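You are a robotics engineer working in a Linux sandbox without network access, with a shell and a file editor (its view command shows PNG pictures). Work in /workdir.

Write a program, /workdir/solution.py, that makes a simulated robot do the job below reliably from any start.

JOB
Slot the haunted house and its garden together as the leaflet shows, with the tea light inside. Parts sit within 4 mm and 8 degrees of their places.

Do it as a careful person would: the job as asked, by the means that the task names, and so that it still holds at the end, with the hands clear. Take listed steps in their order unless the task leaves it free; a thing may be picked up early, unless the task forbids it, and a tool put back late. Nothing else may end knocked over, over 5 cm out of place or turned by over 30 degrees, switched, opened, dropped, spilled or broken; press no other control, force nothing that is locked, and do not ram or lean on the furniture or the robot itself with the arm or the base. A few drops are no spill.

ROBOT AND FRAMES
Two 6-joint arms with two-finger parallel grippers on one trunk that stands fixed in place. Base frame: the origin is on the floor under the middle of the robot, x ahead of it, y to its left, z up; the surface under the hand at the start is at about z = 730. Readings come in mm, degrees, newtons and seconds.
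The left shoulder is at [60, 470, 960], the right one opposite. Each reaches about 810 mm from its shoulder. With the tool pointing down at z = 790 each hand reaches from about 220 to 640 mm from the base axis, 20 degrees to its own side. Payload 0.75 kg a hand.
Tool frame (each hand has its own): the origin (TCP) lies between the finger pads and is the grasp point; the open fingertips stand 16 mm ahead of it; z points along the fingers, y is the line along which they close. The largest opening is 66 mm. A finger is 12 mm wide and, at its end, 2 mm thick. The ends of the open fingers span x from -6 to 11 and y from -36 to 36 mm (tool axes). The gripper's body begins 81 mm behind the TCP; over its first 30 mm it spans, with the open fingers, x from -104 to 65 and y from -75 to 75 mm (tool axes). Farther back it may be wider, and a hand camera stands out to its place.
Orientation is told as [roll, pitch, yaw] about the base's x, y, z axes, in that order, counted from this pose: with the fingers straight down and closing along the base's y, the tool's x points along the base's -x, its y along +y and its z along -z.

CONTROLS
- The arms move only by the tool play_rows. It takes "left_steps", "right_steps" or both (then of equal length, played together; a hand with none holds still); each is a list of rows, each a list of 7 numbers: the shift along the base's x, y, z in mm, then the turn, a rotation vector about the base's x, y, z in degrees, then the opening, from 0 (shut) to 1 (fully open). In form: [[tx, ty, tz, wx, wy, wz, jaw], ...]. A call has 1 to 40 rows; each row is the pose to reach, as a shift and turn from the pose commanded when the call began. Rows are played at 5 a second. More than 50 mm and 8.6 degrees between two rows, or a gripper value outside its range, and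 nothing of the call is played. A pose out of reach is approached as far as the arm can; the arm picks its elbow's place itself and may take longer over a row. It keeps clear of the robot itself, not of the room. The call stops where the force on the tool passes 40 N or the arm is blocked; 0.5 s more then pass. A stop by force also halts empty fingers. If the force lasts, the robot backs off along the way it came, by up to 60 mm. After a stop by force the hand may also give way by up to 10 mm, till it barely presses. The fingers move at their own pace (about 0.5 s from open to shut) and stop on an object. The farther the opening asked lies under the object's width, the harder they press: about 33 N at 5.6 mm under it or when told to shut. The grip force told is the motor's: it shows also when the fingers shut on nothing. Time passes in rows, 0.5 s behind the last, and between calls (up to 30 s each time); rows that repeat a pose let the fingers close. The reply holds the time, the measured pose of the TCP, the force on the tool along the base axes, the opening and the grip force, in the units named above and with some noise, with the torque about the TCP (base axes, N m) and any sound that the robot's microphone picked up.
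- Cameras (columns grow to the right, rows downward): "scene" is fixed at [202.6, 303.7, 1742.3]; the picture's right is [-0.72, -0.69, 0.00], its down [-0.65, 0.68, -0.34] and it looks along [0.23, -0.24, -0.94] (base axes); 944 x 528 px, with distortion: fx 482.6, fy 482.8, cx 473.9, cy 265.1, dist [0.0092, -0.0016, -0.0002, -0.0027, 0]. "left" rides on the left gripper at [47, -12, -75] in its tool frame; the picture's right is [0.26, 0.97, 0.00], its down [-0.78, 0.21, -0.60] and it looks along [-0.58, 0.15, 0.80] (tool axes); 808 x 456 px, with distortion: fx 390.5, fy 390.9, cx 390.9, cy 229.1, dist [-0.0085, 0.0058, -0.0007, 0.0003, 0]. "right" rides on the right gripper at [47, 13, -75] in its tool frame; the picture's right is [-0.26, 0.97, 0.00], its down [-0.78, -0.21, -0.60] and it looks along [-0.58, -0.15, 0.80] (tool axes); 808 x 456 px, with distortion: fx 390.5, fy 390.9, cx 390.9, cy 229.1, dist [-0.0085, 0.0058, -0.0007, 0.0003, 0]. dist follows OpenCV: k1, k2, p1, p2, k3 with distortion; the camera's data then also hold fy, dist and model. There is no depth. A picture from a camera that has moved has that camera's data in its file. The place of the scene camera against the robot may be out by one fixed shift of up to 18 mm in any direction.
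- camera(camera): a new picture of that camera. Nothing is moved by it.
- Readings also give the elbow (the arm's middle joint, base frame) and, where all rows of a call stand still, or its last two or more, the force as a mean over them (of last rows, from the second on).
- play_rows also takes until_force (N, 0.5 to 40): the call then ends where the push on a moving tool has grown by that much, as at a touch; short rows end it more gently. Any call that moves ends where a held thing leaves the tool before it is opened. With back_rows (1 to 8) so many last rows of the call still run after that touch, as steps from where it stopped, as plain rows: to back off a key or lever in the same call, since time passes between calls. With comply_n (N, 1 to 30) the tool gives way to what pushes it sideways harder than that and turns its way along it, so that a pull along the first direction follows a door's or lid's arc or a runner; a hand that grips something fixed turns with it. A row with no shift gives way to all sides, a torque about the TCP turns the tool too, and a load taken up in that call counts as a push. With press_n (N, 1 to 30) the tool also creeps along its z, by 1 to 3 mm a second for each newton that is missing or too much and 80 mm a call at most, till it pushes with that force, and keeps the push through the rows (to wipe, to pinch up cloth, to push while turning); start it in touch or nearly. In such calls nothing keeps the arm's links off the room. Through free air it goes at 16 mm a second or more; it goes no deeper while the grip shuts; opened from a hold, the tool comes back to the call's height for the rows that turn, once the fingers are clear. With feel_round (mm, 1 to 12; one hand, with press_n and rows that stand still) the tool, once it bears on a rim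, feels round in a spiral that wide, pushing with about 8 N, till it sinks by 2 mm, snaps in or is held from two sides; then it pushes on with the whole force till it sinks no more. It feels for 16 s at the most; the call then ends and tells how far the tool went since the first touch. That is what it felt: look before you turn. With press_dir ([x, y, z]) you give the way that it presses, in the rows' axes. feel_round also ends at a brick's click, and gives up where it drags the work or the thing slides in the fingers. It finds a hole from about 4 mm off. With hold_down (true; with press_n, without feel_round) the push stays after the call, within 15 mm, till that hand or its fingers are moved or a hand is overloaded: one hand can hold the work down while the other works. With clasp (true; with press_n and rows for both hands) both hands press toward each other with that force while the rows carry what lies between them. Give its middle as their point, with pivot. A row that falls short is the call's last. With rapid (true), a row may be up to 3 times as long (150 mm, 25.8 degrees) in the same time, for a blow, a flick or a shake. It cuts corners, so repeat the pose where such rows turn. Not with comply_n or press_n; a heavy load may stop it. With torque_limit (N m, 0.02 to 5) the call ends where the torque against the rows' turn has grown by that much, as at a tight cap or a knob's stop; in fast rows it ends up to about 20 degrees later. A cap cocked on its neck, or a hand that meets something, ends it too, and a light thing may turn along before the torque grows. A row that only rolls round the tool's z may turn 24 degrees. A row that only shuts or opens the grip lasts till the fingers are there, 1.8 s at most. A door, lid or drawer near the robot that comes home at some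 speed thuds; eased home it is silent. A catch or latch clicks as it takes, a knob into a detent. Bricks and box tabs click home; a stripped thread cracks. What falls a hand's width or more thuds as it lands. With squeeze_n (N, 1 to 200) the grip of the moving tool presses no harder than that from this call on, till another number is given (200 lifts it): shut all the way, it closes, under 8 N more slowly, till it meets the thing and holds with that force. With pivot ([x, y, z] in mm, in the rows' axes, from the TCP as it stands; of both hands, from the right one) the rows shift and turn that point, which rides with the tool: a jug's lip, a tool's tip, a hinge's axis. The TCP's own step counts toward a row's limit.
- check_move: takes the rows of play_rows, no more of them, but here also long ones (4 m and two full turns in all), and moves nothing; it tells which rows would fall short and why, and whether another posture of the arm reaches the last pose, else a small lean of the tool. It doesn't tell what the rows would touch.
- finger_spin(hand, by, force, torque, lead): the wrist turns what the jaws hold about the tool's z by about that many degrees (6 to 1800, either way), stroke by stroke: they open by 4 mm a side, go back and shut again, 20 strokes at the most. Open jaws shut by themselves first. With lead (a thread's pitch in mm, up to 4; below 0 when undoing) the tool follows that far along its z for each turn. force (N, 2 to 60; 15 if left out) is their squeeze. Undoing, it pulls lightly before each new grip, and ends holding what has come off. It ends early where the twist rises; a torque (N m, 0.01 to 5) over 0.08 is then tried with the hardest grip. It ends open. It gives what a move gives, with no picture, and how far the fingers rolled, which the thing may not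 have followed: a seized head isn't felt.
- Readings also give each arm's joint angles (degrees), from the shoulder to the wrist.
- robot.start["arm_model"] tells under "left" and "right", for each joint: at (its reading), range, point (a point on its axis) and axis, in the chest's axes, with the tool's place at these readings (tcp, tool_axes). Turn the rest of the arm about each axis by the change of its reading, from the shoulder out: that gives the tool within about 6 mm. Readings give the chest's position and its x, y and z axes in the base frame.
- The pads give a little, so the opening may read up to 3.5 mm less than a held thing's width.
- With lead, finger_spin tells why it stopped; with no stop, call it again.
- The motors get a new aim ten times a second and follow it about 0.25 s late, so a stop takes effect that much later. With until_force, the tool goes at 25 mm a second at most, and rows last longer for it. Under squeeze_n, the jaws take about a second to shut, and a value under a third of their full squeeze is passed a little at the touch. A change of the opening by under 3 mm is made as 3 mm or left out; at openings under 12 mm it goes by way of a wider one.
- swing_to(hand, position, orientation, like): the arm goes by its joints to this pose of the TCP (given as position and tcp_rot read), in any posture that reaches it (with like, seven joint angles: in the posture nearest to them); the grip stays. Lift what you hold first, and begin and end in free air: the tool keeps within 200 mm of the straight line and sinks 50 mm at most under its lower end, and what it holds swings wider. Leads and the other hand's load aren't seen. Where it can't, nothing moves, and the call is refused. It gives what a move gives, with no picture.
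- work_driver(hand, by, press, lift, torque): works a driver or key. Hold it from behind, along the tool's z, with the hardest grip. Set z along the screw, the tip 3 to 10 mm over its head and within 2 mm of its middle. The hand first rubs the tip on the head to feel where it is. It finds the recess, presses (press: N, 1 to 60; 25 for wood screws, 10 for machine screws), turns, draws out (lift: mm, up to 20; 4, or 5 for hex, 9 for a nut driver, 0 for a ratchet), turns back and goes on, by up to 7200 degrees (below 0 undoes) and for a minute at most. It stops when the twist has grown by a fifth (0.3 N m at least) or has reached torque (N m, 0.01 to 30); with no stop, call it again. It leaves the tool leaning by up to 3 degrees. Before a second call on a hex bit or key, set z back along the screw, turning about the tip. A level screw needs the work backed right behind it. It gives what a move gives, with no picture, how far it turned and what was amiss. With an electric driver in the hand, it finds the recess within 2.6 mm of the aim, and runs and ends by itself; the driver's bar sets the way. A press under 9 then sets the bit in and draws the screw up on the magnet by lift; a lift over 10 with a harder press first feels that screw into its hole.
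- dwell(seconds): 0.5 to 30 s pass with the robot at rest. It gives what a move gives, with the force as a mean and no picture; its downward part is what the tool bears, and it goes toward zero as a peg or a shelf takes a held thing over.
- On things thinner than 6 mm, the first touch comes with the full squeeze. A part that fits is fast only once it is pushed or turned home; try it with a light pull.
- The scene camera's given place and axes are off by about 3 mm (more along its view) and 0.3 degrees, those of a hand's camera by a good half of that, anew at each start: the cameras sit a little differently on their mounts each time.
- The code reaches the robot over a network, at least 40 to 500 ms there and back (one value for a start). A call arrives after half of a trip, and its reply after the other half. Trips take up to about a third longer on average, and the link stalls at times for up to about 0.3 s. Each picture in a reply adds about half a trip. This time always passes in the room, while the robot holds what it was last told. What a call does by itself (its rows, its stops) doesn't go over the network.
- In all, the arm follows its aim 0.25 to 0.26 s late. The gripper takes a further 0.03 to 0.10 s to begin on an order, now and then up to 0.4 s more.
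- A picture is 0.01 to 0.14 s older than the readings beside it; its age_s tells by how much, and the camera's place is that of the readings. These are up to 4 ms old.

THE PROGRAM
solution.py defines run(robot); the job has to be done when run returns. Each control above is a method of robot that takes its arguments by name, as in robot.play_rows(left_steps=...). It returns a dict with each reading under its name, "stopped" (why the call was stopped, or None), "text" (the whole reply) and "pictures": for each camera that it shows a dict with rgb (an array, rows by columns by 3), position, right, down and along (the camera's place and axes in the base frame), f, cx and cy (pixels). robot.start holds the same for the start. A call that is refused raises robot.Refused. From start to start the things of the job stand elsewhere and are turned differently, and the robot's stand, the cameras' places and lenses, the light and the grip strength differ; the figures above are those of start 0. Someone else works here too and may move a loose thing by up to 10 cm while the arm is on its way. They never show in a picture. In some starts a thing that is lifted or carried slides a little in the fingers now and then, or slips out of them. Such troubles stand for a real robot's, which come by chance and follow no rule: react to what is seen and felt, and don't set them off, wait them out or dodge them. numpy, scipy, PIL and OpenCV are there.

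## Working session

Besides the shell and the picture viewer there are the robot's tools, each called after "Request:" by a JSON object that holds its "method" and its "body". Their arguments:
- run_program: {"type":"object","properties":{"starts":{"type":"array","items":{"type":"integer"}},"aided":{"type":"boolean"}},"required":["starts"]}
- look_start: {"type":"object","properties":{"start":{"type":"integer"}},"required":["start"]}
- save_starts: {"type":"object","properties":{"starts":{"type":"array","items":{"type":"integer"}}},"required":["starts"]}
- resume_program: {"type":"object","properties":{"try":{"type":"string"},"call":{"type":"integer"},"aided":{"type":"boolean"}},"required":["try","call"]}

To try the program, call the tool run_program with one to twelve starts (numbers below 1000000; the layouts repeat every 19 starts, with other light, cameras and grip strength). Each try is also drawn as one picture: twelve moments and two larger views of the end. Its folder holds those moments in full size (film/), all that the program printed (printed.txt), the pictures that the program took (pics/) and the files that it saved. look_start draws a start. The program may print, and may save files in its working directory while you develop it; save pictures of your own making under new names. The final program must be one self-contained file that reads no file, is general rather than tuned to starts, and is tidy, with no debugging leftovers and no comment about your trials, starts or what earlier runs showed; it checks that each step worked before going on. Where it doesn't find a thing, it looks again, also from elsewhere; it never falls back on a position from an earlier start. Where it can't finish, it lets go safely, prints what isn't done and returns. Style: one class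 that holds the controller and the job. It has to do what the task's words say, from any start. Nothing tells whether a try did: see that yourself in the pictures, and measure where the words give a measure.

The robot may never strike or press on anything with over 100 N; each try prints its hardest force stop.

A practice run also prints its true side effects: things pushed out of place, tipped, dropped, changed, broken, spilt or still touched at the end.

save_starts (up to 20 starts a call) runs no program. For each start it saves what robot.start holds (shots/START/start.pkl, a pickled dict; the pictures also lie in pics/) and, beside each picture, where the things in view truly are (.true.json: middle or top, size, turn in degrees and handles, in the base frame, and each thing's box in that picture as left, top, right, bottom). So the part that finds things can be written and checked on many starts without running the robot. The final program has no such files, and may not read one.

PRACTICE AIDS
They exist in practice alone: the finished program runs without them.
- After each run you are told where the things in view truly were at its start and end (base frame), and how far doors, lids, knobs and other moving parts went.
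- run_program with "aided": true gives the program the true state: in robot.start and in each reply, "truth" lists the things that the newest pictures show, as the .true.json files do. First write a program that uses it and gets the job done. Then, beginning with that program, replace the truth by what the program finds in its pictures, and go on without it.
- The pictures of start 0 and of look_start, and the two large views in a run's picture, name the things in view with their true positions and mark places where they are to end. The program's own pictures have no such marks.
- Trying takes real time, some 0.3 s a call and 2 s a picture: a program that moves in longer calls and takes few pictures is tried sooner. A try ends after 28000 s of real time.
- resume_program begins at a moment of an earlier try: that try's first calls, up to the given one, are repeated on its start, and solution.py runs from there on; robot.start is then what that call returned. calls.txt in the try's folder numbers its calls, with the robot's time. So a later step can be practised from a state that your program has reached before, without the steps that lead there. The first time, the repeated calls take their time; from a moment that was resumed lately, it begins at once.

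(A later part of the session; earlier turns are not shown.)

```bash
cd /workdir && cat src/f_job.py
```

```text
# ------------------------------------------------------------------- the job

TABLE_HEIGHT, MAT = 730.0, 9.0
BACKED_OFF, PADS = shift(-36 * Z), shift((2.5, 0, 8))
NUDGE, DETOUR = 42.0, 6.0
# How far a frame may be out before a fit: along its three axes, then about them.
BOARD_PLAY = np.array([4, 4, 3, 0.7, 0.7, 2])
LOOSE_PLAY = np.array([6, 6, 6, 1.5, 1.5, 6])
FALLEN_PLAY = np.array([6, 6, 6, 8, 8, 8])
SLOTTED_PLAY = np.array([1.5, 1.5, 1, 2, 0.7, 1])
GRIP_PLAY = np.array([4, 1, 4, 0.7, 5, 0.7])
GIVEN_PLAY = np.array([2, 2, 2, 0.5, 0.5, 0.5])
OWN_VIEW_PLAY = np.array([0.5, 0.5, 0.5, 0.15, 0.15, 0.15])
OTHER_VIEW_PLAY = np.array([3, 3, 3, 0.7, 0.7, 0.7])
# Joint offsets, joint flex per N m, and the camera's seat on its mount.
CALIBRATION_PLAY = np.array([0.7, 1.2, 1.2, 1.5, 1.5, 3, 0.01, 0.15, 0.3, 0.7, 0.7, 0.01,
                             1.2, 1.2, 1.2, 0.15, 0.15, 0.15])


def loosen(thing):
    """Lets a thing stand by itself, where it is."""
    attach(thing, None)
    thing.play = BOARD_PLAY if thing.name in BOARDS else FALLEN_PLAY if is_card(thing) else LOOSE_PLAY


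class HouseBuilder:
    """The controller of both arms, and the job. A step that goes wrong raises RuntimeError."""

    def __init__(self, robot):
        self.robot, self.random, self.kinds = robot, np.random.default_rng(0), kinds()
        self.arms = [self.make_arm(side) for side in MIRROR]
        self.arms[0].other, self.arms[1].other = self.arms[::-1]
        self.note(robot.start)
        self.things, self.set_parts, self.tries = [], {}, collections.Counter()
        self.base, self.floor, self.mat = self.new_thing("base"), floor_at(TABLE_HEIGHT + 150), None

    def make_arm(self, side):
        picture, hand = self.robot.start["pictures"][side], frame(side + " hand")
        mount = inverse(read_pose(self.robot.start, side)) @ picture_pose(picture)
        blank = make_view(picture, mount, 1, [])
        return Record(hand=hand, side=side, grip=frame("grip", hand, PADS), held=None,
                      style=None, command=read_pose(self.robot.start, side),
                      opening=FULL_OPENING, read_mount=mount, mount=mount, gain=np.ones(3),
                      lens=blank.lens, size=blank.size, calibration=np.zeros(18),
                      lag=np.zeros((2, 6)), midlines=[])

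    # ---- moving

    def locate(self, arm, read):
        arm.read = joints_for(arm.side, read)
        arm.joints = arm.read + joint_errors(arm.side, arm.calibration, arm.read)
        arm.hand.local = tool_pose(arm.side, arm.joints)

    def note(self, reply):
        for arm in self.arms:
            self.locate(arm, read_pose(reply, arm.side))
            arm.width, arm.angles = reply[arm.side + "_grip_width"], reply[arm.side + "_joint angles"]

    def lag_of(self, arm, joints, ways):
        return joint_lag(arm.side, joints, ways) + arm.lag[0] + ways * arm.lag[1]

    def take_command(self, arm):
        """Commands the pose that the arm rests in, so that rows have a known origin."""
        pose = tool_pose(arm.side, arm.read - self.lag_of(arm, arm.read, 0))
        angles = Rotation.from_matrix((pose @ TOOL_DOWN)[:3, :3]).as_euler("xyz", degrees=True)
        with contextlib.suppress(self.robot.Refused):
            self.note(self.robot.swing_to(hand=arm.side, position=pose[:3, 3].tolist(),
                                          orientation=angles.tolist(), like=list(arm.angles)))
            arm.command = pose

    def send(self, arm, poses, **options):
        """Plays commanded poses as rows, in as many calls as they need."""
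        queue = []
        for start, end in zip([arm.command, *poses], poses):
            size = step_of(inverse(start) @ end)
            count = 1 + int(max(length(size[:3]) / 45, length(size[3:]) / 7))
            queue += list(between(start, end, np.arange(1, count + 1) / count))
        while queue:
            batch = np.array(queue[:40])
            spins = step_of(batch @ inverse(arm.command))[:, 3:]
            count = np.argmax(np.r_[length(spins) > 120, True])
            rows = np.c_[batch[:, :3, 3] - arm.command[:3, 3], spins,
                         np.full(len(batch), arm.opening / FULL_OPENING)][:count]
            reply = self.robot.play_rows(**{arm.side + "_steps": rows.round(4).tolist()}, **options)
            self.note(reply)
            arm.command, queue = batch[count - 1], queue[count:]
            short = [key for key in reply if "out of reach" in key]
            if reply["stopped"] or short:
                arm.command = read_pose(reply, arm.side)
                for each in self.arms:
                    self.take_command(each)
                raise RuntimeError(f"the {arm.side} arm stopped: {reply['stopped'] or reply[short[0]]}")

    def follow(self, arm, path, touching=False):
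        """Moves along true joint angles, one set a row, leading each joint by its lag."""
        if np.isnan(path).any():
            raise RuntimeError(f"the {arm.side} arm doesn't reach that far")
        path, ways = np.vstack([arm.joints, path]), [np.zeros(6)]
        for change in np.diff(path, axis=0):
            ways.append(np.clip(ways[-1] + change / 0.04, -1, 1))
        ways[0] = 0.8 * ways[min(2, len(ways) - 1)]
        read = path - joint_errors(arm.side, arm.calibration, path)
        read = path - joint_errors(arm.side, arm.calibration, read)
        self.send(arm, tool_pose(arm.side, read - self.lag_of(arm, read, np.array(ways))))
        if not touching:
            miss = np.clip(arm.joints - path[-1], -0.5, 0.5) * (np.abs(ways[-1]) > 0.99)
            arm.lag += 0.2 * np.array([miss, miss * ways[-1]])
            if length((world(arm.hand) - tool_pose(arm.side, path[-1]))[:3, 3]) > 4:
                self.take_command(arm)

    def trace(self, arm, poses, touching=False):
        self.follow(arm, joints_for(arm.side, np.asarray(poses)), touching)

    def glide(self, arm, pose, pitch=4.0, touching=False):
        """Moves the hand straight to a pose, so many mm a row."""
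        size = step_of(inverse(world(arm.hand)) @ pose)
        count = 1 + int(max(length(size[:3]), 2 * length(size[3:])) / pitch)
        shares = np.r_[np.arange(0.5, count), count] / count
        self.trace(arm, between(world(arm.hand), pose, shares), touching)

    def set_opening(self, arm, opening):
        if opening != arm.opening:
            arm.opening = opening
            self.send(arm, [arm.command])

    # ---- finding a way

    def bodies(self, arm, joints=None):
        joints = arm.joints if joints is None else joints
        return [frame("gripper", None, tool_pose(arm.side, joints), shape=gripper(round(arm.width))),
                frame("forearm", None, joint_frames(arm.side, joints)[2], shape=FOREARM_BULK)]

    def obstacles(self, but):
        """All but one thing, and but what rides on it while it is carried."""
        load = but if but and self.holder_of(but) else None
        return [self.floor, STAND] + [thing for thing in self.things
                                      if thing is not but and not rides_on(thing, load)]

    def in_hand(self, arm):
        return inverse(world(arm.hand)) @ world(arm.held)

    def clearance(self, arm, joints, obstacles, enough=ROOMY):
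        hands = tool_pose(arm.side, joints)
        movers = [(gripper(round(arm.width)), hands),
                  (FOREARM_BULK, joint_frames(arm.side, joints)[2])]
        if arm.held:
            movers.append((arm.held.shape, hands @ self.in_hand(arm)))
        return np.min([gaps_between(model, poses, obstacles, enough) for model, poses in movers], axis=0)

    def rows_through(self, arm, corners):
        """Joint angles along straight lines between postures, eased at both ends."""
        fine = np.vstack([np.linspace(a, b, 25) for a, b in zip(corners, corners[1:])])
        hands = tool_pose(arm.side, fine)
        sizes = step_of(inverse(hands[:-1]) @ hands[1:])
        efforts = np.max([length(sizes[:, :3]) / 32, length(sizes[:, 3:]) / 6.5,
                          np.abs(np.diff(fine, axis=0)).max(1) / 8], axis=0)
        done = np.r_[0, np.cumsum(efforts + 1e-6)]
        paces = np.r_[0.2, 0.5, np.ones(int(done[-1])), 0.6, 0.3, 0.1]
        marks = np.cumsum(paces) / paces.sum() * done[-1]
        return np.stack([np.interp(marks, done, angles) for angles in fine.T], axis=1)

    def slowed(self, arm, path, gaps):
        """The same path, with shorter rows where it passes close to things."""
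        steps = length(np.diff(tool_pose(arm.side, path)[:, :3, 3], axis=0))
        counts = np.ceil(steps / (6 + 1.2 * np.clip(np.minimum(gaps[:-1], gaps[1:]), 0, None)))
        return np.vstack([path[0], *(np.linspace(a, b, int(count) + 1)[1:]
                                     for a, b, count in zip(path, path[1:], counts))])

    def find_path(self, arm, goal):
        """A free way to a posture: straight, or over poses above its two ends. None if none."""
        obstacles = self.obstacles(arm.held) + self.bodies(arm.other)
        ends = np.array([arm.joints, goal])
        hands, gaps = tool_pose(arm.side, ends), self.clearance(arm, ends, obstacles, 25)
        inward = unit((shoulder(arm.side) - hands[:, :3, 3]) * (1, 1, 0))
        best, best_slack, spread = None, -np.inf, self.random.uniform
        for attempt in range(60 if gaps[1] > 0 else 0):
            rises = spread(0, 220, (2, 1)) if attempt > 4 else 40 * attempt
            offsets = rises * (Z + inward * spread(0, 0.2 + attempt / 25, (2, 1)))
            offsets += self.random.normal(0, attempt, (2, 3)) - hands[:, :3, 2] * (attempt % 3) * 30
            vias = joints_for(arm.side, shift(offsets) @ hands)
            path = self.rows_through(arm, [arm.joints, *vias[joint_room(vias) > -4], goal])
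            away = length(tool_pose(arm.side, path)[:, None, :3, 3] - hands[:, :3, 3])
            found = self.clearance(arm, path, obstacles, 25)
            slack = (found - np.minimum(25, (gaps + 0.3 * away).min(1))).min()
            least = np.minimum(6, (gaps - 1.5 + 0.1 * away).min(1))
            if slack > best_slack and (found > least).all():
                best, best_slack = self.slowed(arm, path, found), slack
            if best_slack > -2 - attempt / 4:
                break
        return best

    def travel(self, arm, *goals):
        """Goes to the first of some postures that it has a free way to. An idle other arm steps
        aside where it must."""
        idle = not arm.other.held
        for goal in filter(lambda joints: joint_room(joints) > -4, goals):
            crowded = idle and self.clearance(arm, goal[None], self.bodies(arm.other))[0] < 45
            path = None if crowded else self.find_path(arm, goal)
            if path is None and idle:
                self.park(arm.other)
                path, idle = self.find_path(arm, goal), False
            if path is not None:
                return self.follow(arm, path)
        raise RuntimeError(f"the {arm.side} arm finds no free way")

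    def park(self, arm):
        pose = shift((330, -340 * MIRROR[arm.side], 1040)) @ TOOL_DOWN
        path = self.find_path(arm, joints_for(arm.side, pose))
        if path is not None:
            self.follow(arm, path)

    # ---- looking

    def look(self, arm):
        picture = self.robot.camera(camera=arm.side)["pictures"][arm.side]
        self.locate(arm, picture_pose(picture) @ inverse(arm.read_mount))
        view = make_view(picture, world(arm.hand) @ arm.mount, arm.gain,
                         self.bodies(arm) + self.bodies(arm.other))
        view.side = arm.side
        return view

    def viewpoints(self, arm, focus, near, far, count=30):
        """Free postures with the camera on a point, the handiest first; farther off if need be."""
        tries, spread, found = 4000, self.random.uniform, []
        outward = heading(focus - shoulder(arm.side))
        hands = (turn(Z, outward + spread(-80, 80, tries)) @ turn(Y, -spread(-20, 88, tries))
                 @ TOOL_DOWN @ turn(Z, spread(-180, 180, tries)))
        sights = (hands @ arm.mount)[:, :3, :3] @ unit((0, -0.15, 1))
        eyes = focus - sights * spread(near, far, (tries, 1))
        hands[:, :3, 3] = eyes - hands[:, :3, :3] @ arm.mount[:3, 3]
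        joints = joints_for(arm.side, hands)
        costs = strain(joints) + np.abs(joints - arm.joints).max(1) / 60 + spread(0, 2, tries)
        for some in np.array_split(joints[np.argsort(costs)[:np.isfinite(costs).sum()]], 12):
            some = some[self.clearance(arm, some, self.obstacles(arm.held), 26) > 25]
            if arm.other.held:
                some = some[self.clearance(arm, some, self.bodies(arm.other), 41) > 40]
            found += list(some)
            if len(found) >= count:
                break
        if not found and far > 500:
            raise RuntimeError(f"the {arm.side} camera gets no view")
        return np.array(found[:count]) if found else self.viewpoints(arm, focus, near, far + 100, count)

    def idle_arm(self, point):
        """The empty hand that is nearest to a point."""
        arm = self.arms[int(point[1] < 0)]
        return arm.other if arm.held else arm

    def holder_of(self, thing):
        return next((arm for arm in self.arms if arm.held is thing), None)

    def freedom(self, thing):
        """The frame that a fit moves a thing by, and its play. Once some cards agree on where the
        middle between a hand's pads is, later ones aren't free to leave it."""
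        arm = self.holder_of(thing)
        if not arm:
            return thing, thing.play
        known = is_card(thing) and (np.diff(sorted(arm.midlines)) < 0.4).any()
        return arm.grip, GRIP_PLAY * (1, 0.03 if known else 1, 1, 1, 1, 1)

    def aim_at(self, arm, thing, anchors=(), then=None):
        """Takes the camera to where it will place a thing best, by itself or against anchors."""
        def doubt(joints):
            view = self.foresee(arm, joints)
            free = [(thing, (3, 3, 3, 1, 3, 1))] + [(view, OTHER_VIEW_PLAY)] * bool(anchors)
            detour = sum(np.abs(joints - end).max() for end in (arm.joints, then) if end is not None)
            return foreseen_doubt(view, [thing, *anchors], self.things, free) + detour / 1200

        self.set_opening(arm, FULL_OPENING)
        focus = carry(world(thing), thing.shape.middle * (0.4 if anchors else 1))
        near = 110 + thing.shape.radius
        choices = self.viewpoints(arm, focus, near, near + (150 if arm.other.held else 100), 40)
        self.travel(arm, *sorted(choices, key=doubt)[:4])

    def measure(self, views, needed, around=(), search=16, free=None, strict=False):
        """Fits things, with all on the same boards, to views; the first view sets the frame.
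        Unless the pictures agree with the fit (if strict: each one on the base), all stays as it
        was."""
        roots = [root_of(thing) for thing in (*needed, *around)]
        targets = sorted((thing for thing in self.things if any(rides_on(thing, root) for root in roots)),
                         key=lambda thing: id(root_of(thing)))
        free = (free or [self.freedom(thing) for thing in targets]) + [
            (view, OWN_VIEW_PLAY if view.side == views[0].side else OTHER_VIEW_PLAY) for view in views[1:]]
        before = [node.local for node, _ in free]
        result = fit(views, targets, self.things, free, search)
        good = all(count >= 20 and share > 0.45
                   for count, share in (agreement(result, thing) for thing in (*needed, None)))
        for hits in (hits_of(result, self.base, view) for view in views if strict):
            good = good and (len(hits) < 40 or hits.mean() > 0.55)
        for (node, _), local in zip(free, before):
            if not good or not any(rides_on(thing, node) for thing in (*needed, *around)):
                node.local = local
        return result if good else None

    def recognise(self, thing, views, tiles, attitudes, key=None):
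        """Puts a thing at its likeliest place in the views, and tells how well it fits there."""
        others, best = [other for other in self.things if not rides_on(other, thing)], (0, thing.local)
        found = sorted((sighting for view in views
                        for sighting in sightings(view, thing, others, tiles, attitudes, key)[:3]),
                       key=lambda sighting: -sighting[0])
        twins = [carry(world(other), other.shape.middle) for other in others
                 if other.name == thing.name]
        known = any(thing is other for other in self.things)
        for _, thing.local in found[:3] + [best] * known:
            result = fit(views, [thing], others + [thing], [(thing, thing.play)], 0, (7, 5, 3, 2))
            if all(length(carry(thing.local, thing.shape.middle) - twin) > 15 for twin in twins):
                best = max(best, (rating_of(result, thing), thing.local), key=lambda rated: rated[0])
        rating, thing.local = best
        return rating

    def yaws(self, thing, span, pose):
        """A pose turned about the upright, in steps fine enough for the thing to be recognised."""
        reach = length(carry(pose, thing.shape.cloud)[:, :2]).max()
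        count = int(np.radians(span) * reach / (1.7 * max(3, thing.shape.radius / 25))) + 1
        return turn(Z, ((np.arange(count) + 0.5) / count - 0.5) * span) @ pose

    def bench_tiles(self, z):
        return grid(np.arange(220, 780, TILE), np.arange(-810, 811, TILE), [z])

    def foresee(self, arm, joints):
        """The view that a posture would give, without its picture."""
        camera = tool_pose(arm.side, joints) @ arm.mount
        return frame("view", None, camera, lens=arm.lens, size=arm.size, screens=screens_for(
            camera, self.bodies(arm, joints) + self.bodies(arm.other)))

    def shown_in(self, view, spots):
        """Whether a view shows spots on the bench whole, with the room above them."""
        eye = world(view)[:3, 3]
        around = (spots + np.array([(30, 0, 0), (-30, 0, 0), (0, 30, 0), (0, -30, 0), (0, 0, 70)])[:, None])
        around = around.reshape(-1, 3)
        clear = in_frame(view, pixels(view, around)) & ~hidden_by_robot(view, around)
        aslant = length((spots - eye)[:, :2]) > 70
        return clear.reshape(5, -1).all(0) & aslant & (length(spots - eye) < 460)

    def survey_views(self, centre, reach=np.inf):
        """Pictures that cover the bench, from a centre outward."""
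        unseen = grid(np.arange(270, 700, 42), np.arange(-660, 661, 44), [centre[2]])
        unseen = unseen[length(unseen - centre) < reach]
        while len(unseen):
            remoteness = length((unseen - centre) * (1, 0.7, 1))
            spot, worth = unseen[remoteness.argmin()], np.exp((remoteness.min() - remoteness) / 150)
            arm, seen = self.idle_arm(spot), length(unseen - spot) < 1
            try:
                self.set_opening(arm, FULL_OPENING)
                self.travel(arm, max(self.viewpoints(arm, spot, 290, 390, 40), key=lambda joints:
                                     worth @ self.shown_in(self.foresee(arm, joints), unseen)))
                view = self.look(arm)
                seen |= self.shown_in(view, unseen)
                yield view
            except RuntimeError:
                seen = length(unseen - spot) < 60
            unseen = unseen[~seen]

    def views_round(self, focus):
        """Pictures of a point: from above, then from sides that are as unlike as can be."""
        arm, sights = self.idle_arm(focus), []
        self.set_opening(arm, FULL_OPENING)
        for _ in range(4):
            choices = self.viewpoints(arm, focus, 260, 330, 150)
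            alongs = unit(focus - (tool_pose(arm.side, choices) @ arm.mount)[:, :3, 3])
            novelty = np.min([angle_between(alongs, sight) for sight in sights] or 0, axis=0)
            self.travel(arm, *choices[np.argsort(0.6 * angle_between(alongs, -Z) - novelty)[:5]])
            sights.append(unit(focus - (world(arm.hand) @ arm.mount)[:3, 3]))
            yield self.look(arm)

    # ---- finding the base, and calibrating the arms on it

    def find_base(self):
        ground, self.base.play = TABLE_HEIGHT + MAT, 3 * BOARD_PLAY
        if not any(self.spot(self.base, view, self.base.kind.rests, ground)
                   for view in self.survey_views(np.array([470, 0, ground]))):
            raise RuntimeError("the base is nowhere to be seen")
        self.things.append(self.base)

    def sight_base(self, arm):
        """The base's pose in the camera, with its weights; None where it isn't seen well."""
        view, pose = self.look(arm), self.base.local
        attitudes = self.yaws(self.base, 16, turn(Z, heading(pose[:2, 0])))
        result = (self.recognise(self.base, [view], [pose[:3, 3]], attitudes) > 0.5
                  and self.measure([view], [self.base], search=0))
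        seen, self.base.local = inverse(world(view)) @ self.base.local, pose
        if not result:
            return None
        lawn = carry(world(view) @ seen, grid(np.arange(-135, 140, 15), (-60, -15, 15, 90), [0]))
        lawn = pixels(view, lawn[~hidden_by_robot(view, lawn)])
        colour = np.median(sample(view.rgb, lawn[in_frame(view, lawn)][None])[0], axis=0)
        doubt = inverse(result.information) + np.diag((0.3, 0.3, 0.3, 0.08, 0.08, 0.08)) ** 2
        return Record(arm=arm, read=arm.read, seen=seen, gain=arm.gain * colour / GREEN,
                      weights=np.linalg.cholesky(inverse(doubt)).T)

    def solve_calibration(self, sights):
        def base_at(values):
            return shift(values[36:39]) @ turn(Z, values[39])

        def misses(values):
            found = [values[:36] / np.tile(CALIBRATION_PLAY, 2),
                     [(values[38] - TABLE_HEIGHT - MAT - SLAB) / 3]]
            for arm, calibration in zip(self.arms, values[:36].reshape(2, 18)):
                own = [sight for sight in sights if sight.arm is arm]
                if own:
                    read, seen, weights = (np.array([getattr(sight, key) for sight in own])
                                           for key in ("read", "seen", "weights"))
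                    cameras = (tool_pose(arm.side, read + joint_errors(arm.side, calibration, read))
                               @ arm.read_mount @ moved(calibration[12:]))
                    found.append((weights @ step_of(inverse(cameras @ seen) @ base_at(values))[..., None]).ravel())
            return np.concatenate(found)

        start = np.r_[self.arms[0].calibration, self.arms[1].calibration,
                      self.base.local[:3, 3], heading(self.base.local[:2, 0])]
        values = least_squares(misses, start, loss="soft_l1", f_scale=2).x
        self.base.local = base_at(values)
        for arm, arm.calibration in zip(self.arms, values[:36].reshape(2, 18)):
            arm.mount = arm.read_mount @ moved(arm.calibration[12:])
            self.locate(arm, tool_pose(arm.side, arm.read))

    def calibrate(self):
        """Each camera looks at the base from postures as unlike as can be."""
        sights = []
        for arm in self.arms:
            tried, own = [], []
            while len(own) < 7:
                if len(tried) == 14:
                    raise RuntimeError(f"the {arm.side} camera doesn't see the base well")
                focus = carry(self.base.local, np.r_[self.random.uniform(-40, 40, 2), 0])
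                choices = self.viewpoints(arm, focus, 200, 330, 80)
                choices = choices[(tool_pose(arm.side, choices) @ arm.mount)[:, 2, 2] < -0.6]
                novelty = np.min([length((choices - joints) * (2, 2, 2, 1, 1, 0.7))
                                  for joints in tried or [arm.joints]], axis=0)
                self.travel(arm, *choices[np.argsort(-novelty if tried else novelty)[:5]])
                tried.append(arm.joints)
                sight = self.sight_base(arm)
                if sight:
                    own.append(sight)
                    arm.gain = np.median([sight.gain for sight in own], axis=0)
                    self.solve_calibration(sights + own)
            sights += own
            self.park(arm)
        self.base.play = BOARD_PLAY
        self.mat, self.base.home = self.base.local[2, 3] - SLAB, self.base.local

    # ---- finding the parts

    def racks(self):
        return [thing for thing in self.things if thing.name == "rack"]

    def missing(self):
        names = [task.name for task in LEAFLET] + ["rack", "rack", "leaflet"]
        for thing in self.things:
            if thing.name in names:
                names.remove(thing.name)
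        return names

    def new_thing(self, name):
        kind, play = self.kinds[name], BOARD_PLAY if name in BOARDS else LOOSE_PLAY
        return frame(name, shape=kind.shape, kind=kind, play=play)

    def find_cards(self, rack, views):
        """Takes the best fitting cards in a rack one by one, as the front ones hide others."""
        tiles = carry(rack.local, grid((-38, 38), (-76, 0, 76), [0]))
        while True:
            rated = []
            for name in dict.fromkeys(self.missing()):
                part = self.new_thing(name)
                if is_card(part):
                    part.play = SLOTTED_PLAY * (2, 2, 1, 1, 1, 1)
                    sunk = -10 - min(0, part.shape.cloud[:, 2].min() * 10 / TAB)
                    attitude = shift(sunk * Z) @ turn(Z, heading(rack.local[:2, 0]) + 90)
                    rated.append((self.recognise(part, views, tiles, [attitude]), part))
            count = len(self.things)
            for rating, part in sorted(rated, key=lambda pair: -pair[0]):
                spot = part.local[:3, 3]
                if rating > 0.55 and all(length((spot - world(other)[:3, 3])[:2]) > 35
                                         for other in self.things if other.parent is rack):
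                    part.home, part.play = part.local, SLOTTED_PLAY
                    attach(part, rack)
                    self.things.append(part)
            if len(self.things) == count:
                return

    def read_rack(self, rack):
        """Looks at the faces of a rack's cards from two sides."""
        arm, views = self.arms[int(rack.local[1, 3] < 0)], []
        front = rack.local[:3, 0] * -np.sign(rack.local[0, 0])
        for sideways in (-0.3, 0.3):
            wanted = -(front + Z + sideways * rack.local[:3, 1])
            focus = carry(rack.local, 25 * Z)
            choices = self.viewpoints(arm, focus, 240, 320, 80)
            cameras = tool_pose(arm.side, choices) @ arm.mount
            askew = angle_between(cameras[:, :3, 2], wanted) + 40 * (1 - np.abs(cameras[:, :3, 0] @ rack.local[:3, 1]))
            self.travel(arm, *choices[np.argsort(askew)[:5]])
            views.append(self.look(arm))
        attitudes = self.yaws(rack, 10, turn(Z, heading(rack.local[:2, 0])))
        if self.recognise(rack, views, [rack.local[:3, 3]], attitudes) > 0.4:
            self.find_cards(rack, views)
        if not any(thing.parent is rack for thing in self.things):
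            self.things.remove(rack)
        return views

    def spot(self, thing, view, rests, ground):
        """Whether a view shows a thing in one of some rests, on a top of that height."""
        tiles, best = self.bench_tiles(ground), (0.52, None)
        for pose, key in rests:
            span = 360 / len(thing.kind.turns) if pose[2, 2] > 0.99 else 360
            if thing.name == "leaflet":
                tiles, span = tiles[tiles[:, 0] > self.base.local[0, 3] + 100], 16
            rating = self.recognise(thing, [view], tiles, self.yaws(thing, span, pose), key)
            best = max(best, (rating, thing.local), key=lambda rated: rated[0])
        if best[1] is not None:
            thing.local = best[1]
        return best[1] is not None

    def board_under(self, thing):
        spot = np.r_[carry(world(thing), thing.shape.middle)[:2], self.mat + SLAB / 2]
        return next((board for board in [self.base] + self.racks()
                     if distance_to(board.shape, carry(inverse(board.local), spot[None])) < 0), None)

    def stands_free(self, thing):
        """Whether a thing lies clear of the boards, rather than in one of them."""
        boards = [other for other in self.things if other.name in ("base", "rack")]
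        low = carry(thing.local, thing.shape.cloud)
        low = low[low[:, 2] < low[:, 2].min() + 2] * (1, 1, 0) + (self.mat + SLAB / 2) * Z
        return all((distance_to(board.shape, carry(inverse(board.local), low)) < -4).mean() < 0.3
                   for board in boards)

    def survey(self):
        """Looks over the bench till every thing is found, and a second time if need be."""
        for again in (False, True):
            for first in self.survey_views(self.base.local[:3, 3] - SLAB * Z):
                views = [first]
                for view in views:
                    for thing in map(self.new_thing, reversed(self.missing())):
                        rests = thing.kind.rests + thing.kind.falls * again
                        if self.spot(thing, view, rests, self.mat - 3) and self.stands_free(thing):
                            thing.home = thing.local
                            self.things.append(thing)
                            views += self.read_rack(thing) if thing.name == "rack" else []
                if not any(self.kinds[name].rests or again for name in self.missing()):
                    break
            for rack in self.racks() * 2:
                if self.missing():
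                    self.read_rack(rack)
            if not self.missing():
                self.floor = floor_at(self.mat)
                return
        raise RuntimeError("nowhere to be seen: " + ", ".join(self.missing()))
```

```bash
cd /workdir && cat src/h_job.py
```

```text
    # ---- keeping track of things

    def find_slide(self, views, thing):
        """The set roof, and a thing on it, may have slid along the ridge: sees how far."""
        base, roof = self.base, self.named("roof")
        if self.is_set(roof) and rides_on(thing, roof):
            rest, seat, rated = base.local, roof.local, []
            for slide in (0, -5, 5, -10, 10, -15, 15):
                base.local, roof.local = rest, seat @ shift(slide * Y)
                result = self.measure(views, [roof])
                rated.append((agreement(result)[0] - abs(slide) if result else 0, base.local, roof.local))
            _, base.local, roof.local = max(rated, key=lambda rating: rating[0])

    def find_on_support(self, views, thing):
        """Whether a thing that has shifted a little on its support is found by itself."""
        support, rest = thing.parent, thing.local
        if not (support and self.measure(views, [], [support], 24)):
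            return False
        attach(thing, None)
        result = self.measure(views, [thing], search=24, free=[(thing, FALLEN_PLAY)])
        attach(thing, support)
        if not (result and agreement(result)[1] > 0.7):
            thing.local = rest
        return thing.local is not rest

    def inspect(self, thing):
        """Whether a thing is about where it is thought to be; looks from another side if need be."""
        arm = self.idle_arm(world(thing)[:3, 3])
        anchors = [thing.parent] if self.is_set(thing) else []
        for _ in range(2):
            self.aim_at(arm, thing, anchors)
            views = [self.look(arm)]
            self.find_slide(views, thing)
            if self.measure(views, [thing], search=24) or self.find_on_support(views, thing):
                return True
        return False

    def is_set(self, thing):
        return thing.parent is not None and root_of(thing) is self.base

    def seek(self, thing, reach):
        """Looks for a thing that stands by itself: round where it was, then farther out."""
        was, kind, rests = thing.local, thing.kind, thing.kind.rests
        centre = np.r_[carry(was, thing.shape.middle)[:2], self.mat]
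        for view in itertools.chain(self.views_round(centre), self.survey_views(centre, reach)):
            searches = [(rests + kind.falls, self.mat - 3)]
            if thing.name not in BOARDS:
                boards = [self.base] + self.racks()
                self.measure([view], [], boards)
                nearest = min(boards, key=lambda board: length(board.local[:3, 3] - centre))
                searches += [(rests + kind.falls, nearest.local[2, 3])]
            if is_card(thing):
                searches += [([(shift(-thing.home[:3, 3]) @ thing.home, kind.key)], thing.home[2, 3])]
            for search in searches:
                if self.spot(thing, view, *search):
                    attach(thing, self.board_under(thing) if is_card(thing) else None)
                    if self.inspect(thing):
                        return True
                thing.parent, thing.local = None, was
        return False

    def keep_track(self, thing):
        """Makes sure where a thing is. It may have been moved with its board, or by itself."""
        if self.inspect(thing):
            return
        board = root_of(thing)
        if board is not thing and (self.inspect(board) or self.seek(board, 160)):
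            if self.inspect(thing):
                return
        loosen(thing)
        if not self.seek(thing, np.inf):
            raise RuntimeError(f"the {thing.name} is nowhere to be seen")

    def anchor_of(self, part, task):
        """What a part has to be placed against: its guide till it has entered, or its support."""
        return self.named(task.guide if task.guide and not self.has_entered(part, task) else task.on)

    def square_up(self, arm):
        """Puts the model of a held card flat between the pads, where the card can only be."""
        pose = inverse(PADS) @ self.in_hand(arm)
        tilt = np.degrees(np.cross(pose[:3, 1], np.sign(pose[1, 1]) * Y))
        arm.held.local = moved((0, 0, 0, *tilt)) @ pose
        arm.held.local[1, 3] = 0
        arm.grip.local = PADS @ shift(np.median(arm.midlines or 0) * Y)

    def watch(self, arm, task):
        """Places a held part against its support, with both cameras."""
        part, anchor = arm.held, self.anchor_of(arm.held, task)
        if is_card(part):
            self.square_up(arm)
        for search, strict in ((16, True), (30, True), (16, False)):
            views = [self.look(arm), self.look(arm.other)]
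            self.find_slide(views, anchor)
            if self.measure(views, [part, anchor], [self.named(task.guide or task.on)], search,
                            strict=strict):
                return
            self.aim_at(arm.other, part, [anchor])
        raise RuntimeError(f"the {part.name} isn't seen over the {anchor.name}")

    def find_in_hand(self, arm, then=None):
        """Sees with the other camera how a part lies in the fingers; it may have swivelled."""
        part, pose = arm.held, arm.held.local
        for swivels in ([0], sorted(range(-90, 91, 15), key=abs)):
            self.aim_at(arm.other, part, then=then)
            view = self.look(arm.other)
            for part.local in turn(Y, np.array(swivels)) @ pose:
                if self.measure([view], [part], (), 30, [(part, LOOSE_PLAY), self.freedom(part)]):
                    return
            part.local = pose
        raise RuntimeError(f"the {part.name} isn't seen in the {arm.side} hand")

    def like_turn(self, part, goal):
        """Of a goal's turns in which a part looks alike, the one nearest to the part's."""
        goals = goal @ part.kind.turns
        return goals[length(step_of(inverse(goals) @ world(part))[:, 3:]).argmin()]

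    def offset_from(self, part, goal):
        return step_of(inverse(self.like_turn(part, goal)) @ world(part))

    def has_entered(self, part, task):
        offset = self.offset_from(part, self.goal_of(task))
        room = 5 + offset[2] / 30 * bool(task.guide) + 5 * (task.name == "roof")
        return (offset[2] < task.depth - min(3.5, 0.4 * task.depth) and length(offset[:2]) < room
                and length(offset[3:]) < 15)

    def slide_of(self, task):
        """How far the roof stands from its place along the ridge, where that matters to a task."""
        place = next(other.place for other in LEAFLET if other.name == "roof")
        return task.slides * (inverse(world(self.base)) @ world(self.named("roof")) - place)[1, 3]

    def sits_in_place(self, part, task):
        """Whether a part is well within its bounds, both on its support and over the base. A card
        counts by its foot, as it is free to lean in its slot."""
        point = 0 * Z if is_card(part) else part.shape.middle
        for goal in (self.goal_of(task), self.ideal_of(task)):
            offset = self.offset_from(part, goal)
            miss = max(length(carry(moved(offset), point) - point), length(offset[:3]))
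            spin = offset[3:5] if part.name == "tea light" else offset[3:]
            if miss > 3.5 or offset[2] > 2 or length(spin) > 6:
                return False
        return abs(self.slide_of(task)) < 3

    # ---- taking hold, and letting go

    def way_out(self, arm, hand, obstacles):
        """A pose near a given one that has more room, and a free straight way from it: up or
        back if it can be, else aslant."""
        back, aside = -hand[:3, 2], hand[:3, 0]
        ways = unit([Z, Z + 1.01 * back, back, Z + 0.7 * aside, Z - 0.7 * aside])
        lengths, dislikes = np.arange(6, 80, 6), np.array([0, 0, 0, 3, 3])[:, None]
        poses = (shift(ways[:, None] * lengths[:, None]) @ hand).reshape(-1, 4, 4)
        gaps = gaps_between(gripper(round(arm.width)), poses, obstacles, 14)
        gaps = np.where(joint_room(joints_for(arm.side, poses)) > -4, gaps, -99).reshape(5, -1)
        least = np.minimum.accumulate(gaps, axis=1)
        worth = gaps + 5 * np.sqrt(np.clip(least + 1, 0, 9)) + 3 * np.minimum(1, least)
        return poses[(worth - lengths / 20 - dislikes).argmax()]

    def grip(self, arm, part, style, hold):
        """Closes the fingers on a part, with the hand at a pose in the part's frame."""
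        giver = self.holder_of(part)
        self.set_opening(arm, style.opening)
        obstacles = self.obstacles(None) + (self.bodies(giver) if giver else [])
        above = inverse(world(part)) @ shift(7 * style.pinch * Z) @ world(part) @ hold
        stand_off = inverse(world(part)) @ self.way_out(arm, world(part) @ above, obstacles)
        self.travel(arm, joints_for(arm.side, world(part) @ stand_off))
        free = [(part, GIVEN_PLAY)] if giver else None
        if not self.measure([self.look(arm)], [], [part], 24, free) and not giver:
            raise RuntimeError(f"the {part.name} isn't where it was")
        poses = between(world(part) @ stand_off, world(part) @ above,
                        (0, 0, 0.1, 0.25, 0.4, 0.55, 0.7, 0.8, 0.9, 0.96, 1))
        if style.pinch:
            self.trace(arm, np.vstack([poses, straddling(world(part) @ hold, style)]), True)
            self.glide(arm, shift(-0.7 * Z) @ world(arm.hand), touching=True)
        else:
            self.trace(arm, poses)
        arm.opening, arm.style = 0, style
        self.send(arm, [arm.command], squeeze_n=style.squeeze)
        if not self.holds_on(arm) or arm.width > style.opening - 1.5:
            self.let_go(arm, style.opening)
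            raise RuntimeError(f"the {arm.side} hand missed the {part.name}")

    def holds_on(self, arm):
        return arm.width > max(0.8, arm.style.width - 7)

    def carry_off(self, arm, part, grasp):
        self.tries.clear()
        arm.held, arm.grip.local = part, PADS
        part.parent, part.local = arm.grip, inverse(grasp @ PADS)

    def let_go(self, arm, opening):
        """Eases off, opens the fingers and draws them clear."""
        self.glide(arm, world(arm.hand), touching=True)
        arm.held = None
        self.set_opening(arm, opening)
        obstacles = self.obstacles(None) + self.bodies(arm.other)
        self.glide(arm, self.way_out(arm, world(arm.hand), obstacles), 3)

    def stays_put(self, arm, board):
        """Whether a board is seen to lie level, rather than to hang on the part taken from it."""
        rest = board.local
        seen = self.measure([self.look(arm)], [], [board]) or self.inspect(board)
        change = step_of(inverse(rest) @ board.local)
        if change[2] > 7 or length(change[3:5]) > 2.5:
            board.local, seen = rest, False
        return seen

    def lift(self, arm, board):
        """Lifts a gripped part; a card is rocked as it rises, lest its board come along."""
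        part, hand = arm.held, world(arm.hand)
        rises = np.r_[0, 0, 0, 0, np.linspace(0.3, 13, 22), 17, 22, 27, LIFT]
        beat, size = np.arange(len(rises)) * np.pi / 3, (rises < 11) * is_card(part)
        rocking = turn(Z, 1.2 * size * np.sin(beat)) @ turn(X, size * np.sin(0.6 * beat))
        poses = shift(rises[:, None] * Z) @ world(part) @ rocking @ inverse(self.in_hand(arm))
        self.trace(arm, poses, True)
        if board and not self.stays_put(arm, board):
            self.glide(arm, hand, 2, True)
            attach(part, board)
            self.let_go(arm, arm.style.opening)
            raise RuntimeError(f"the {board.name} came along with the {part.name}")

    def drag(self, board, goal):
        """Slides the base by its rim, or a rack by one of its cards."""
        self.keep_track(board)
        handles = [board] if board is self.base else [t for t in self.things if t.parent is board]
        motion, options = goal @ inverse(board.local), []
        for handle in handles:
            for start in self.starts(handle)[:2]:
                holds = start.twists @ start.style.grasps
                hands = world(handle) @ holds
                costs = (start.costs + awkwardness(start.arm.side, motion @ hands, LIFT)
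                         + (hands[:, 2, 3] - self.mat) / 20
                         + length(hands[:, :2, 3] - board.local[:2, 3]) / 50)
                options.append((costs.min(), start.arm, handle, holds[costs.argmin()]))
        cost, arm, handle, hold = min(options, key=lambda option: option[0])
        if not np.isfinite(cost):
            raise RuntimeError(f"no hand can slide the {board.name}")
        self.grip(arm, handle, handle.kind.styles[0], hold)
        aim = world(arm.hand)
        for _ in range(2):
            start, rest = world(arm.hand), goal[:3, 3] - board.local[:3, 3]
            swing = (heading(goal[:2, 0]) - heading(board.local[:2, 0]) + 180) % 360 - 180
            if length(rest[:2]) < 5 and abs(swing) < 3:
                break
            aim = shift(rest * (1, 1, 0)) @ about(board.local[:3, 3], turn(Z, swing)) @ aim
            self.glide(arm, aim, 2.5, True)
            gone = world(arm.hand) @ inverse(start)
            gone = shift((world(arm.hand) - start)[:3, 3] * (1, 1, 0)) @ about(start[:3, 3], turn(Z, heading(gone[:2, 0])))
            board.local = gone @ board.local
            if not self.measure([self.look(arm)], [], [board], 24):
                break
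        self.let_go(arm, arm.style.opening)
        for thing in [board] + self.loose_parts():
            if gaps_between(board.shape, board.local[None], [thing])[0] < 3:
                self.keep_track(thing)

    def hand_over(self, giver, posture, take):
        taker, part = giver.other, giver.held
        self.travel(giver, posture)
        self.find_in_hand(giver, joints_for(taker.side, world(part) @ take @ BACKED_OFF))
        self.grip(taker, part, part.kind.styles[0], take)
        self.carry_off(taker, part, take)
        self.let_go(giver, giver.style.opening)

    # ---- setting a part

    def carry_through(self, arm, goal, poses):
        """Takes a held part through poses over a goal; tells where from there its foot ends."""
        self.trace(arm, goal @ poses @ inverse(self.in_hand(arm)), True)
        foot = arm.held.shape.cloud[:, 2].min() * Z
        return carry(inverse(goal) @ world(arm.held), foot) - foot

    def nest(self, arm, rim, attempt):
        """Works the held block's foot into its hole, by the handiest corner or by the next one.
        Gives the aim at which it has sunk, or None."""
        part, obstacles = arm.held, self.obstacles(arm.held) + self.bodies(arm.other)

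        def cost(corner):
            poses = rim @ nesting(part.kind.toe, corner)[(6, 19), :]
            hands = poses @ inverse(self.in_hand(arm))
            gap = min(gaps_between(gripper(round(arm.width)), hands, obstacles, 10).min(),
                      7 + gaps_between(part.shape, poses[:1], obstacles, 10)[0])
            return strain(joints_for(arm.side, hands)).sum() + 12 / max(0.1, gap)

        rated = sorted((cost(corner), corner) for corner in itertools.product((-1, 1), repeat=2))
        handy = [corner for price, corner in rated if price <= rated[0][0] + 6]
        poses = nesting(part.kind.toe, handy[attempt % len(handy)], 1 + min(attempt, 4) / 8)
        lead = between(inverse(rim) @ world(part), poses[0], (0, 0.5))
        return 0 * Z if self.carry_through(arm, rim, np.vstack([lead, poses]))[2] < -1.5 else None

    def peck(self, arm, rim, attempt, pecks):
        """Lowers the held card's tabs on their slots, and sways it along them if it doesn't sink.
        Each landing corrects the aim for the next. Gives the aim at which it has sunk, or None."""
        aim, beat = 0 * Z, np.arange(1, 17)
        descent = shift(np.outer(np.arange(9, -5, -1), Z))
        sway = shift(np.outer(2.5 * np.sin(beat * np.pi / 4), X) - np.outer(4 + beat / 5, Z))
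        for count in range(1, pecks + 1):
            lead = between(inverse(rim) @ world(arm.held), shift(aim + 10 * Z), np.arange(1, 7) / 6)
            landing = self.carry_through(arm, rim, np.vstack([lead, shift(aim) @ descent]))
            if landing[2] < -2.2 or self.carry_through(arm, rim, shift(aim) @ sway)[2] < -2.2:
                return aim
            wanted = self.random.normal(0, min(1.2, (count + attempt) / 4), 3)
            aim = np.clip(aim + 0.8 * (wanted - landing) * (1, 1, 0), -5, 5)
        return None

    def route(self, part, task, rises):
        """The poses of a part at some heights on its way in, in the frame of its goal."""
        goal = mouth = self.like_turn(part, self.goal_of(task))
        if task.guide:
            mouth = self.like_turn(part, world(self.named(task.guide)) @ turn(Z, 90))
        hug = world(self.base)[:3, :3] @ task.hug @ goal[:3, :3]
        return (between(np.eye(4), inverse(goal) @ mouth, np.clip(rises / 40, 0, 1))
                @ shift(np.outer(rises, Z) + np.outer(np.clip((50 - rises) / 20, 0, 1), hug)))

    def wiggle(self, arm, goal, task, radius):
        """Eases a stuck part off, and presses it on again while it circles."""
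        rise, ease = (inverse(goal) @ world(arm.held))[2, 3], min(3, task.depth / 4)
        stages = [(0, 0), (-ease, 0), (-ease, radius / 2), (4, radius), (4, radius), (4, 0)]
        sinks, sways = staged(stages, (0, 3, 6, 16, 31, 36)).T
        circling = turn(Z, 30 * np.arange(len(sways)))[:, :3, 0] * sways[:, None]
        self.carry_through(arm, goal, shift(circling) @ self.route(arm.held, task, rise - sinks))

    def work_down(self, arm, goal, task):
        """Lowers the held part in short stretches for as long as it sinks."""
        rise = aim = (inverse(goal) @ world(arm.held))[2, 3]
        while -2 < aim > rise - 7:
            aim = max(rise - 11, -3)
            rises = np.linspace(rise - 1, aim, 11)
            rise = self.carry_through(arm, goal, self.route(arm.held, task, rises))[2]

    def true_up(self, arm, task):
        """Slides the roof along its ridge, by itself or by the part in its chimney."""
        aim, ridge = shift(0.5 * Z) @ world(arm.hand), world(self.base)[:3, 1]
        end = world(arm.held)[:3, 3] @ ridge - self.slide_of(task)
        for _ in range(5):
            miss = world(arm.held)[:3, 3] @ ridge - end
            if abs(miss) < 0.5:
                return
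            aim = shift(-miss * ridge) @ aim
            self.glide(arm, aim, 1, True)

    def press_on(self, arm, task, twist, attempt):
        """Takes a held part as far into its place as it will go."""
        part, aim = arm.held, 0 * Z
        goal = self.like_turn(part, self.goal_of(task) @ (twist if part.kind.toe else np.eye(4)))
        if self.has_entered(part, task):
            if attempt:
                self.wiggle(arm, goal, task, min(1.5 + attempt, 4.5) * (0.6 if task.slides else 1))
        elif part.kind.toe:
            rim = self.goal_of(task) @ twist @ shift(task.depth * Z)
            aim = (self.peck(arm, rim, attempt, 2 if task.slides else 5) if is_card(part)
                   else self.nest(arm, rim, attempt))
        else:
            rises = np.r_[np.arange(self.offset_from(part, goal)[2] - task.depth, 0, 6), 8, 8, 6, 4]
            self.carry_through(arm, goal, self.route(part, task, task.depth + rises))
        if aim is not None:
            self.work_down(arm, goal @ shift(aim), task)

    def seat(self, arm, task):
        """Brings a held part over its place and works it home, while the other hand watches."""
        part, home, grasp = arm.held, False, inverse(self.in_hand(arm))
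        twist = self.holds(part, self.goal_of(task), self.as_held(arm), task)[arm.side].twists[0]
        if not self.has_entered(part, task):
            hover = shift((task.depth + HOVER) * Z) @ self.goal_of(task) @ twist
            self.travel(arm, joints_for(arm.side, hover @ grasp))
        self.aim_at(arm.other, part, [self.anchor_of(part, task)])
        self.watch(arm, task)
        for attempt in range(7):
            before = self.offset_from(part, self.goal_of(task))[2]
            if home:
                self.true_up(arm, task)
            else:
                self.press_on(arm, task, twist, attempt)
            self.glide(arm, world(arm.hand), touching=True)
            self.watch(arm, task)
            rise = self.offset_from(part, self.goal_of(task))[2]
            home = self.has_entered(part, task) and rise < (2.2 if abs(rise - before) < 0.8 else 1.2)
            if home and abs(self.slide_of(task)) < (1.6 if attempt < 3 else 2.5):
                arm.midlines += [arm.grip.local[1, 3]] * is_card(part)
                return
            swivel = length(step_of(grasp @ self.in_hand(arm))[3:])
            if swivel > 20 and not self.has_entered(part, task):
                break
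        raise RuntimeError(f"the {part.name} doesn't go home")

    def stand_down(self, arm, task):
        """Stands a held solid on a level top, to wait there."""
        part, spot = arm.held, self.goal_of(task)
        spot = spot @ self.holds(part, spot, self.as_held(arm), task)[arm.side].twists[0]
        self.travel(arm, joints_for(arm.side, shift(HOVER * Z) @ spot @ inverse(self.in_hand(arm))))
        self.find_in_hand(arm)
        self.carry_through(arm, spot, shift(np.outer(np.linspace(HOVER, -5, 12), Z)))
        self.release(arm, None)

    def release(self, arm, support):
        """Lets a part go on a support, which rights itself if the hand had pushed it askew."""
        part = arm.held
        attach(part, support)
        part.play = SLOTTED_PLAY if support else LOOSE_PLAY
        openings = (arm.style.opening, (arm.style.opening + arm.style.snug) // 2)
        roomy = [opening for opening in openings
                 if crowding(world(arm.hand)[None], LIFT, opening, self.obstacles(part))[0] < 1.5]
        self.let_go(arm, max(roomy + [arm.style.snug]))
        if support and self.is_set(support):
            support.local = at(*support.local[:3, 3], heading(support.local[:2, 0]))
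        if not self.measure([self.look(arm.other)], [part]):
            self.keep_track(part)

    def make_room(self, part, task, cost):
        """Slides a rack if that makes a part in it or behind it much easier to fetch."""
        rack = min(self.racks(), key=lambda rack: length((world(part) - rack.local)[:3, 3]))
        if (min(start.costs.min() for start in self.starts(part)) > 5 + 5 * lies_flat(part)
                and any(thing.parent is rack and not lies_flat(thing) for thing in self.things)):
            pose = self.best_rack_pose(rack, part, task, cost)
            if pose is not None:
                self.drag(rack, pose)
                return True
        return False

    def advance(self, part, task):
        """Does the next thing that brings a part nearer to its place."""
        plan, holder = self.plan(part, task), self.holder_of(part)
        if not holder and self.make_room(part, task, plan.cost):
            return
        if not np.isfinite(plan.cost):
            if not holder:
                self.place_base()
            raise RuntimeError(f"no grasp takes the {part.name} to its place")
        arm, style = plan.start.arm, plan.start.style
        if not holder:
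            board, grasp = part.parent, style.grasps[plan.index]
            self.grip(arm, part, style, plan.start.twists[plan.index] @ grasp)
            self.carry_off(arm, part, grasp)
            if not (plan.way == "straight" and self.has_entered(part, task)):
                self.lift(arm, None if style.pinch else board)
        self.tries[plan.way] += 1
        if plan.way == "handover":
            self.hand_over(arm, plan.posture, plan.take)
        elif plan.task.depth:
            self.seat(arm, plan.task)
            self.release(arm, self.named(plan.task.on))
        else:
            self.stand_down(arm, plan.task)

    def recover(self, task):
        """After a mishap: draws the hands clear, and sees what they still hold."""
        for arm in self.arms:
            part = arm.held
            if part and not self.holds_on(arm):
                loosen(part)
                low = carry(part.local, part.shape.cloud)[:, 2].min()
                arm.held, part.local = None, shift((self.mat + 2 - low) * Z) @ part.local
            if not arm.held:
                self.let_go(arm, max(arm.opening, min(FULL_OPENING, round(arm.width) + 16)))
        for arm in filter(lambda arm: arm.held, self.arms):
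            low = carry(world(arm.held), arm.held.shape.cloud)[:, 2].min()
            rise = np.clip(self.goal_of(task)[2, 3] + task.depth + LIFT - low, 1, task.depth + LIFT)
            self.glide(arm, shift(rise * Z) @ world(arm.hand), 3, True)
            self.take_command(arm)
            self.find_in_hand(arm)
            self.keep_track(self.named(task.on))

    def persist(self, action, task):
        """Repeats an action till it tells that it is done, and recovers from mishaps on the way."""
        shaken = False
        for _ in range(12):
            try:
                if shaken:
                    self.recover(task)
                shaken = False
                if action():
                    return
            except Exception as mishap:
                print(f"At the {task.name}: {mishap}.")
                shaken = True
        raise RuntimeError(f"the {task.name} doesn't get to its place")

    def set_part(self, task):
        taken = [part for number, part in self.set_parts.items() if number != task.number]
        part = max((thing for thing in self.things
                    if thing.name == task.name and not any(thing is other for other in taken)),
                   key=lambda thing: abs(world(thing)[1, 3]))

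        def is_home():
            return not self.holder_of(part) and self.sits_in_place(part, task)

        def go_on():
            if not self.holder_of(part):
                self.keep_track(part)
            if not is_home():
                self.advance(part, task)
            return is_home()

        self.persist(go_on, task)
        attach(part, self.named(task.on))
        self.set_parts[task.number] = part

    def place_base(self):
        """Slides the base to where the arms reach its slots well, and again if it fell short."""
        for _ in range(3):
            pose = self.best_base_pose()
            if pose is None:
                break
            self.drag(self.base, pose)
        return True

    def check_work(self):
        """Looks the set parts over from both sides, and strikes off those that have shifted. The
        walls can't have while the roof is on them."""
        views = []
        for arm in self.arms:
            self.aim_at(arm, self.base)
            views.append(self.look(arm))
            self.park(arm)
        self.find_slide(views, self.named("roof"))
        for task in (task for task in LEAFLET[:0:-1] if task.number in self.set_parts):
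            part = self.set_parts[task.number]
            seen = (self.measure(views, [part], search=0) and self.sits_in_place(part, task)
                    or self.inspect(part))
            if not (seen and self.sits_in_place(part, task)):
                del self.set_parts[task.number]
            if seen and task.name == "roof" and self.has_entered(part, task):
                break
        return True

    def get_ready(self):
        if not self.things:
            for arm in self.arms:
                self.take_command(arm)
            self.find_base()
        if self.mat is None:
            self.calibrate()
        self.survey()
        return True

    def assemble(self):
        """Goes through the leaflet's open steps and checks the work, in up to three rounds."""
        for _ in range(3):
            try:
                for task in LEAFLET:
                    if task.number not in self.set_parts:
                        if len(self.set_parts) == 1:
                            self.persist(self.place_base, task)
                        self.set_part(task)
            except RuntimeError as mishap:
                print(f"Looking the work over: {mishap}.")
                for arm in filter(lambda arm: arm.held, self.arms):
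                    self.put_down(arm)
            self.persist(self.check_work, LEAFLET[-1])
            if len(self.set_parts) == len(LEAFLET):
                return

    def put_down(self, arm):
        """Lays a held part on the mat, where there is room."""
        part, hand = arm.held, world(arm.hand)
        low = min(carry(world(part), part.shape.cloud)[:, 2].min(), hand[2, 3] - FINGERTIP)
        steps = grid(range(280, 520, 20), range(-400, 401, 20), [self.mat + LIFT])
        steps -= (*hand[:2, 3], low)
        joints = joints_for(arm.side, shift(steps[np.argsort(length(steps))]) @ hand)
        joints = joints[joint_room(joints) > 0]
        self.travel(arm, *joints[self.clearance(arm, joints, self.obstacles(part)) > LIFT - 8][:5])
        self.glide(arm, shift((1 - LIFT) * Z) @ world(arm.hand), 3, True)
        loosen(part)
        self.let_go(arm, arm.style.opening)

    def run(self):
        try:
            self.persist(self.get_ready, LEAFLET[0])
            self.assemble()
        except RuntimeError as mishap:
            print(f"Stopping: {mishap}.")
        for arm in self.arms:
            try:
                if arm.held:
                    self.put_down(arm)
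                self.park(arm)
            except Exception as mishap:
                print(f"The {arm.side} hand isn't clear: {mishap}.")
        undone = [task.name for task in LEAFLET if task.number not in self.set_parts]
        print("Not done: " + ", ".join(undone) + "." if undone else "All parts are in their places.")


def run(robot):
    HouseBuilder(robot).run()
```

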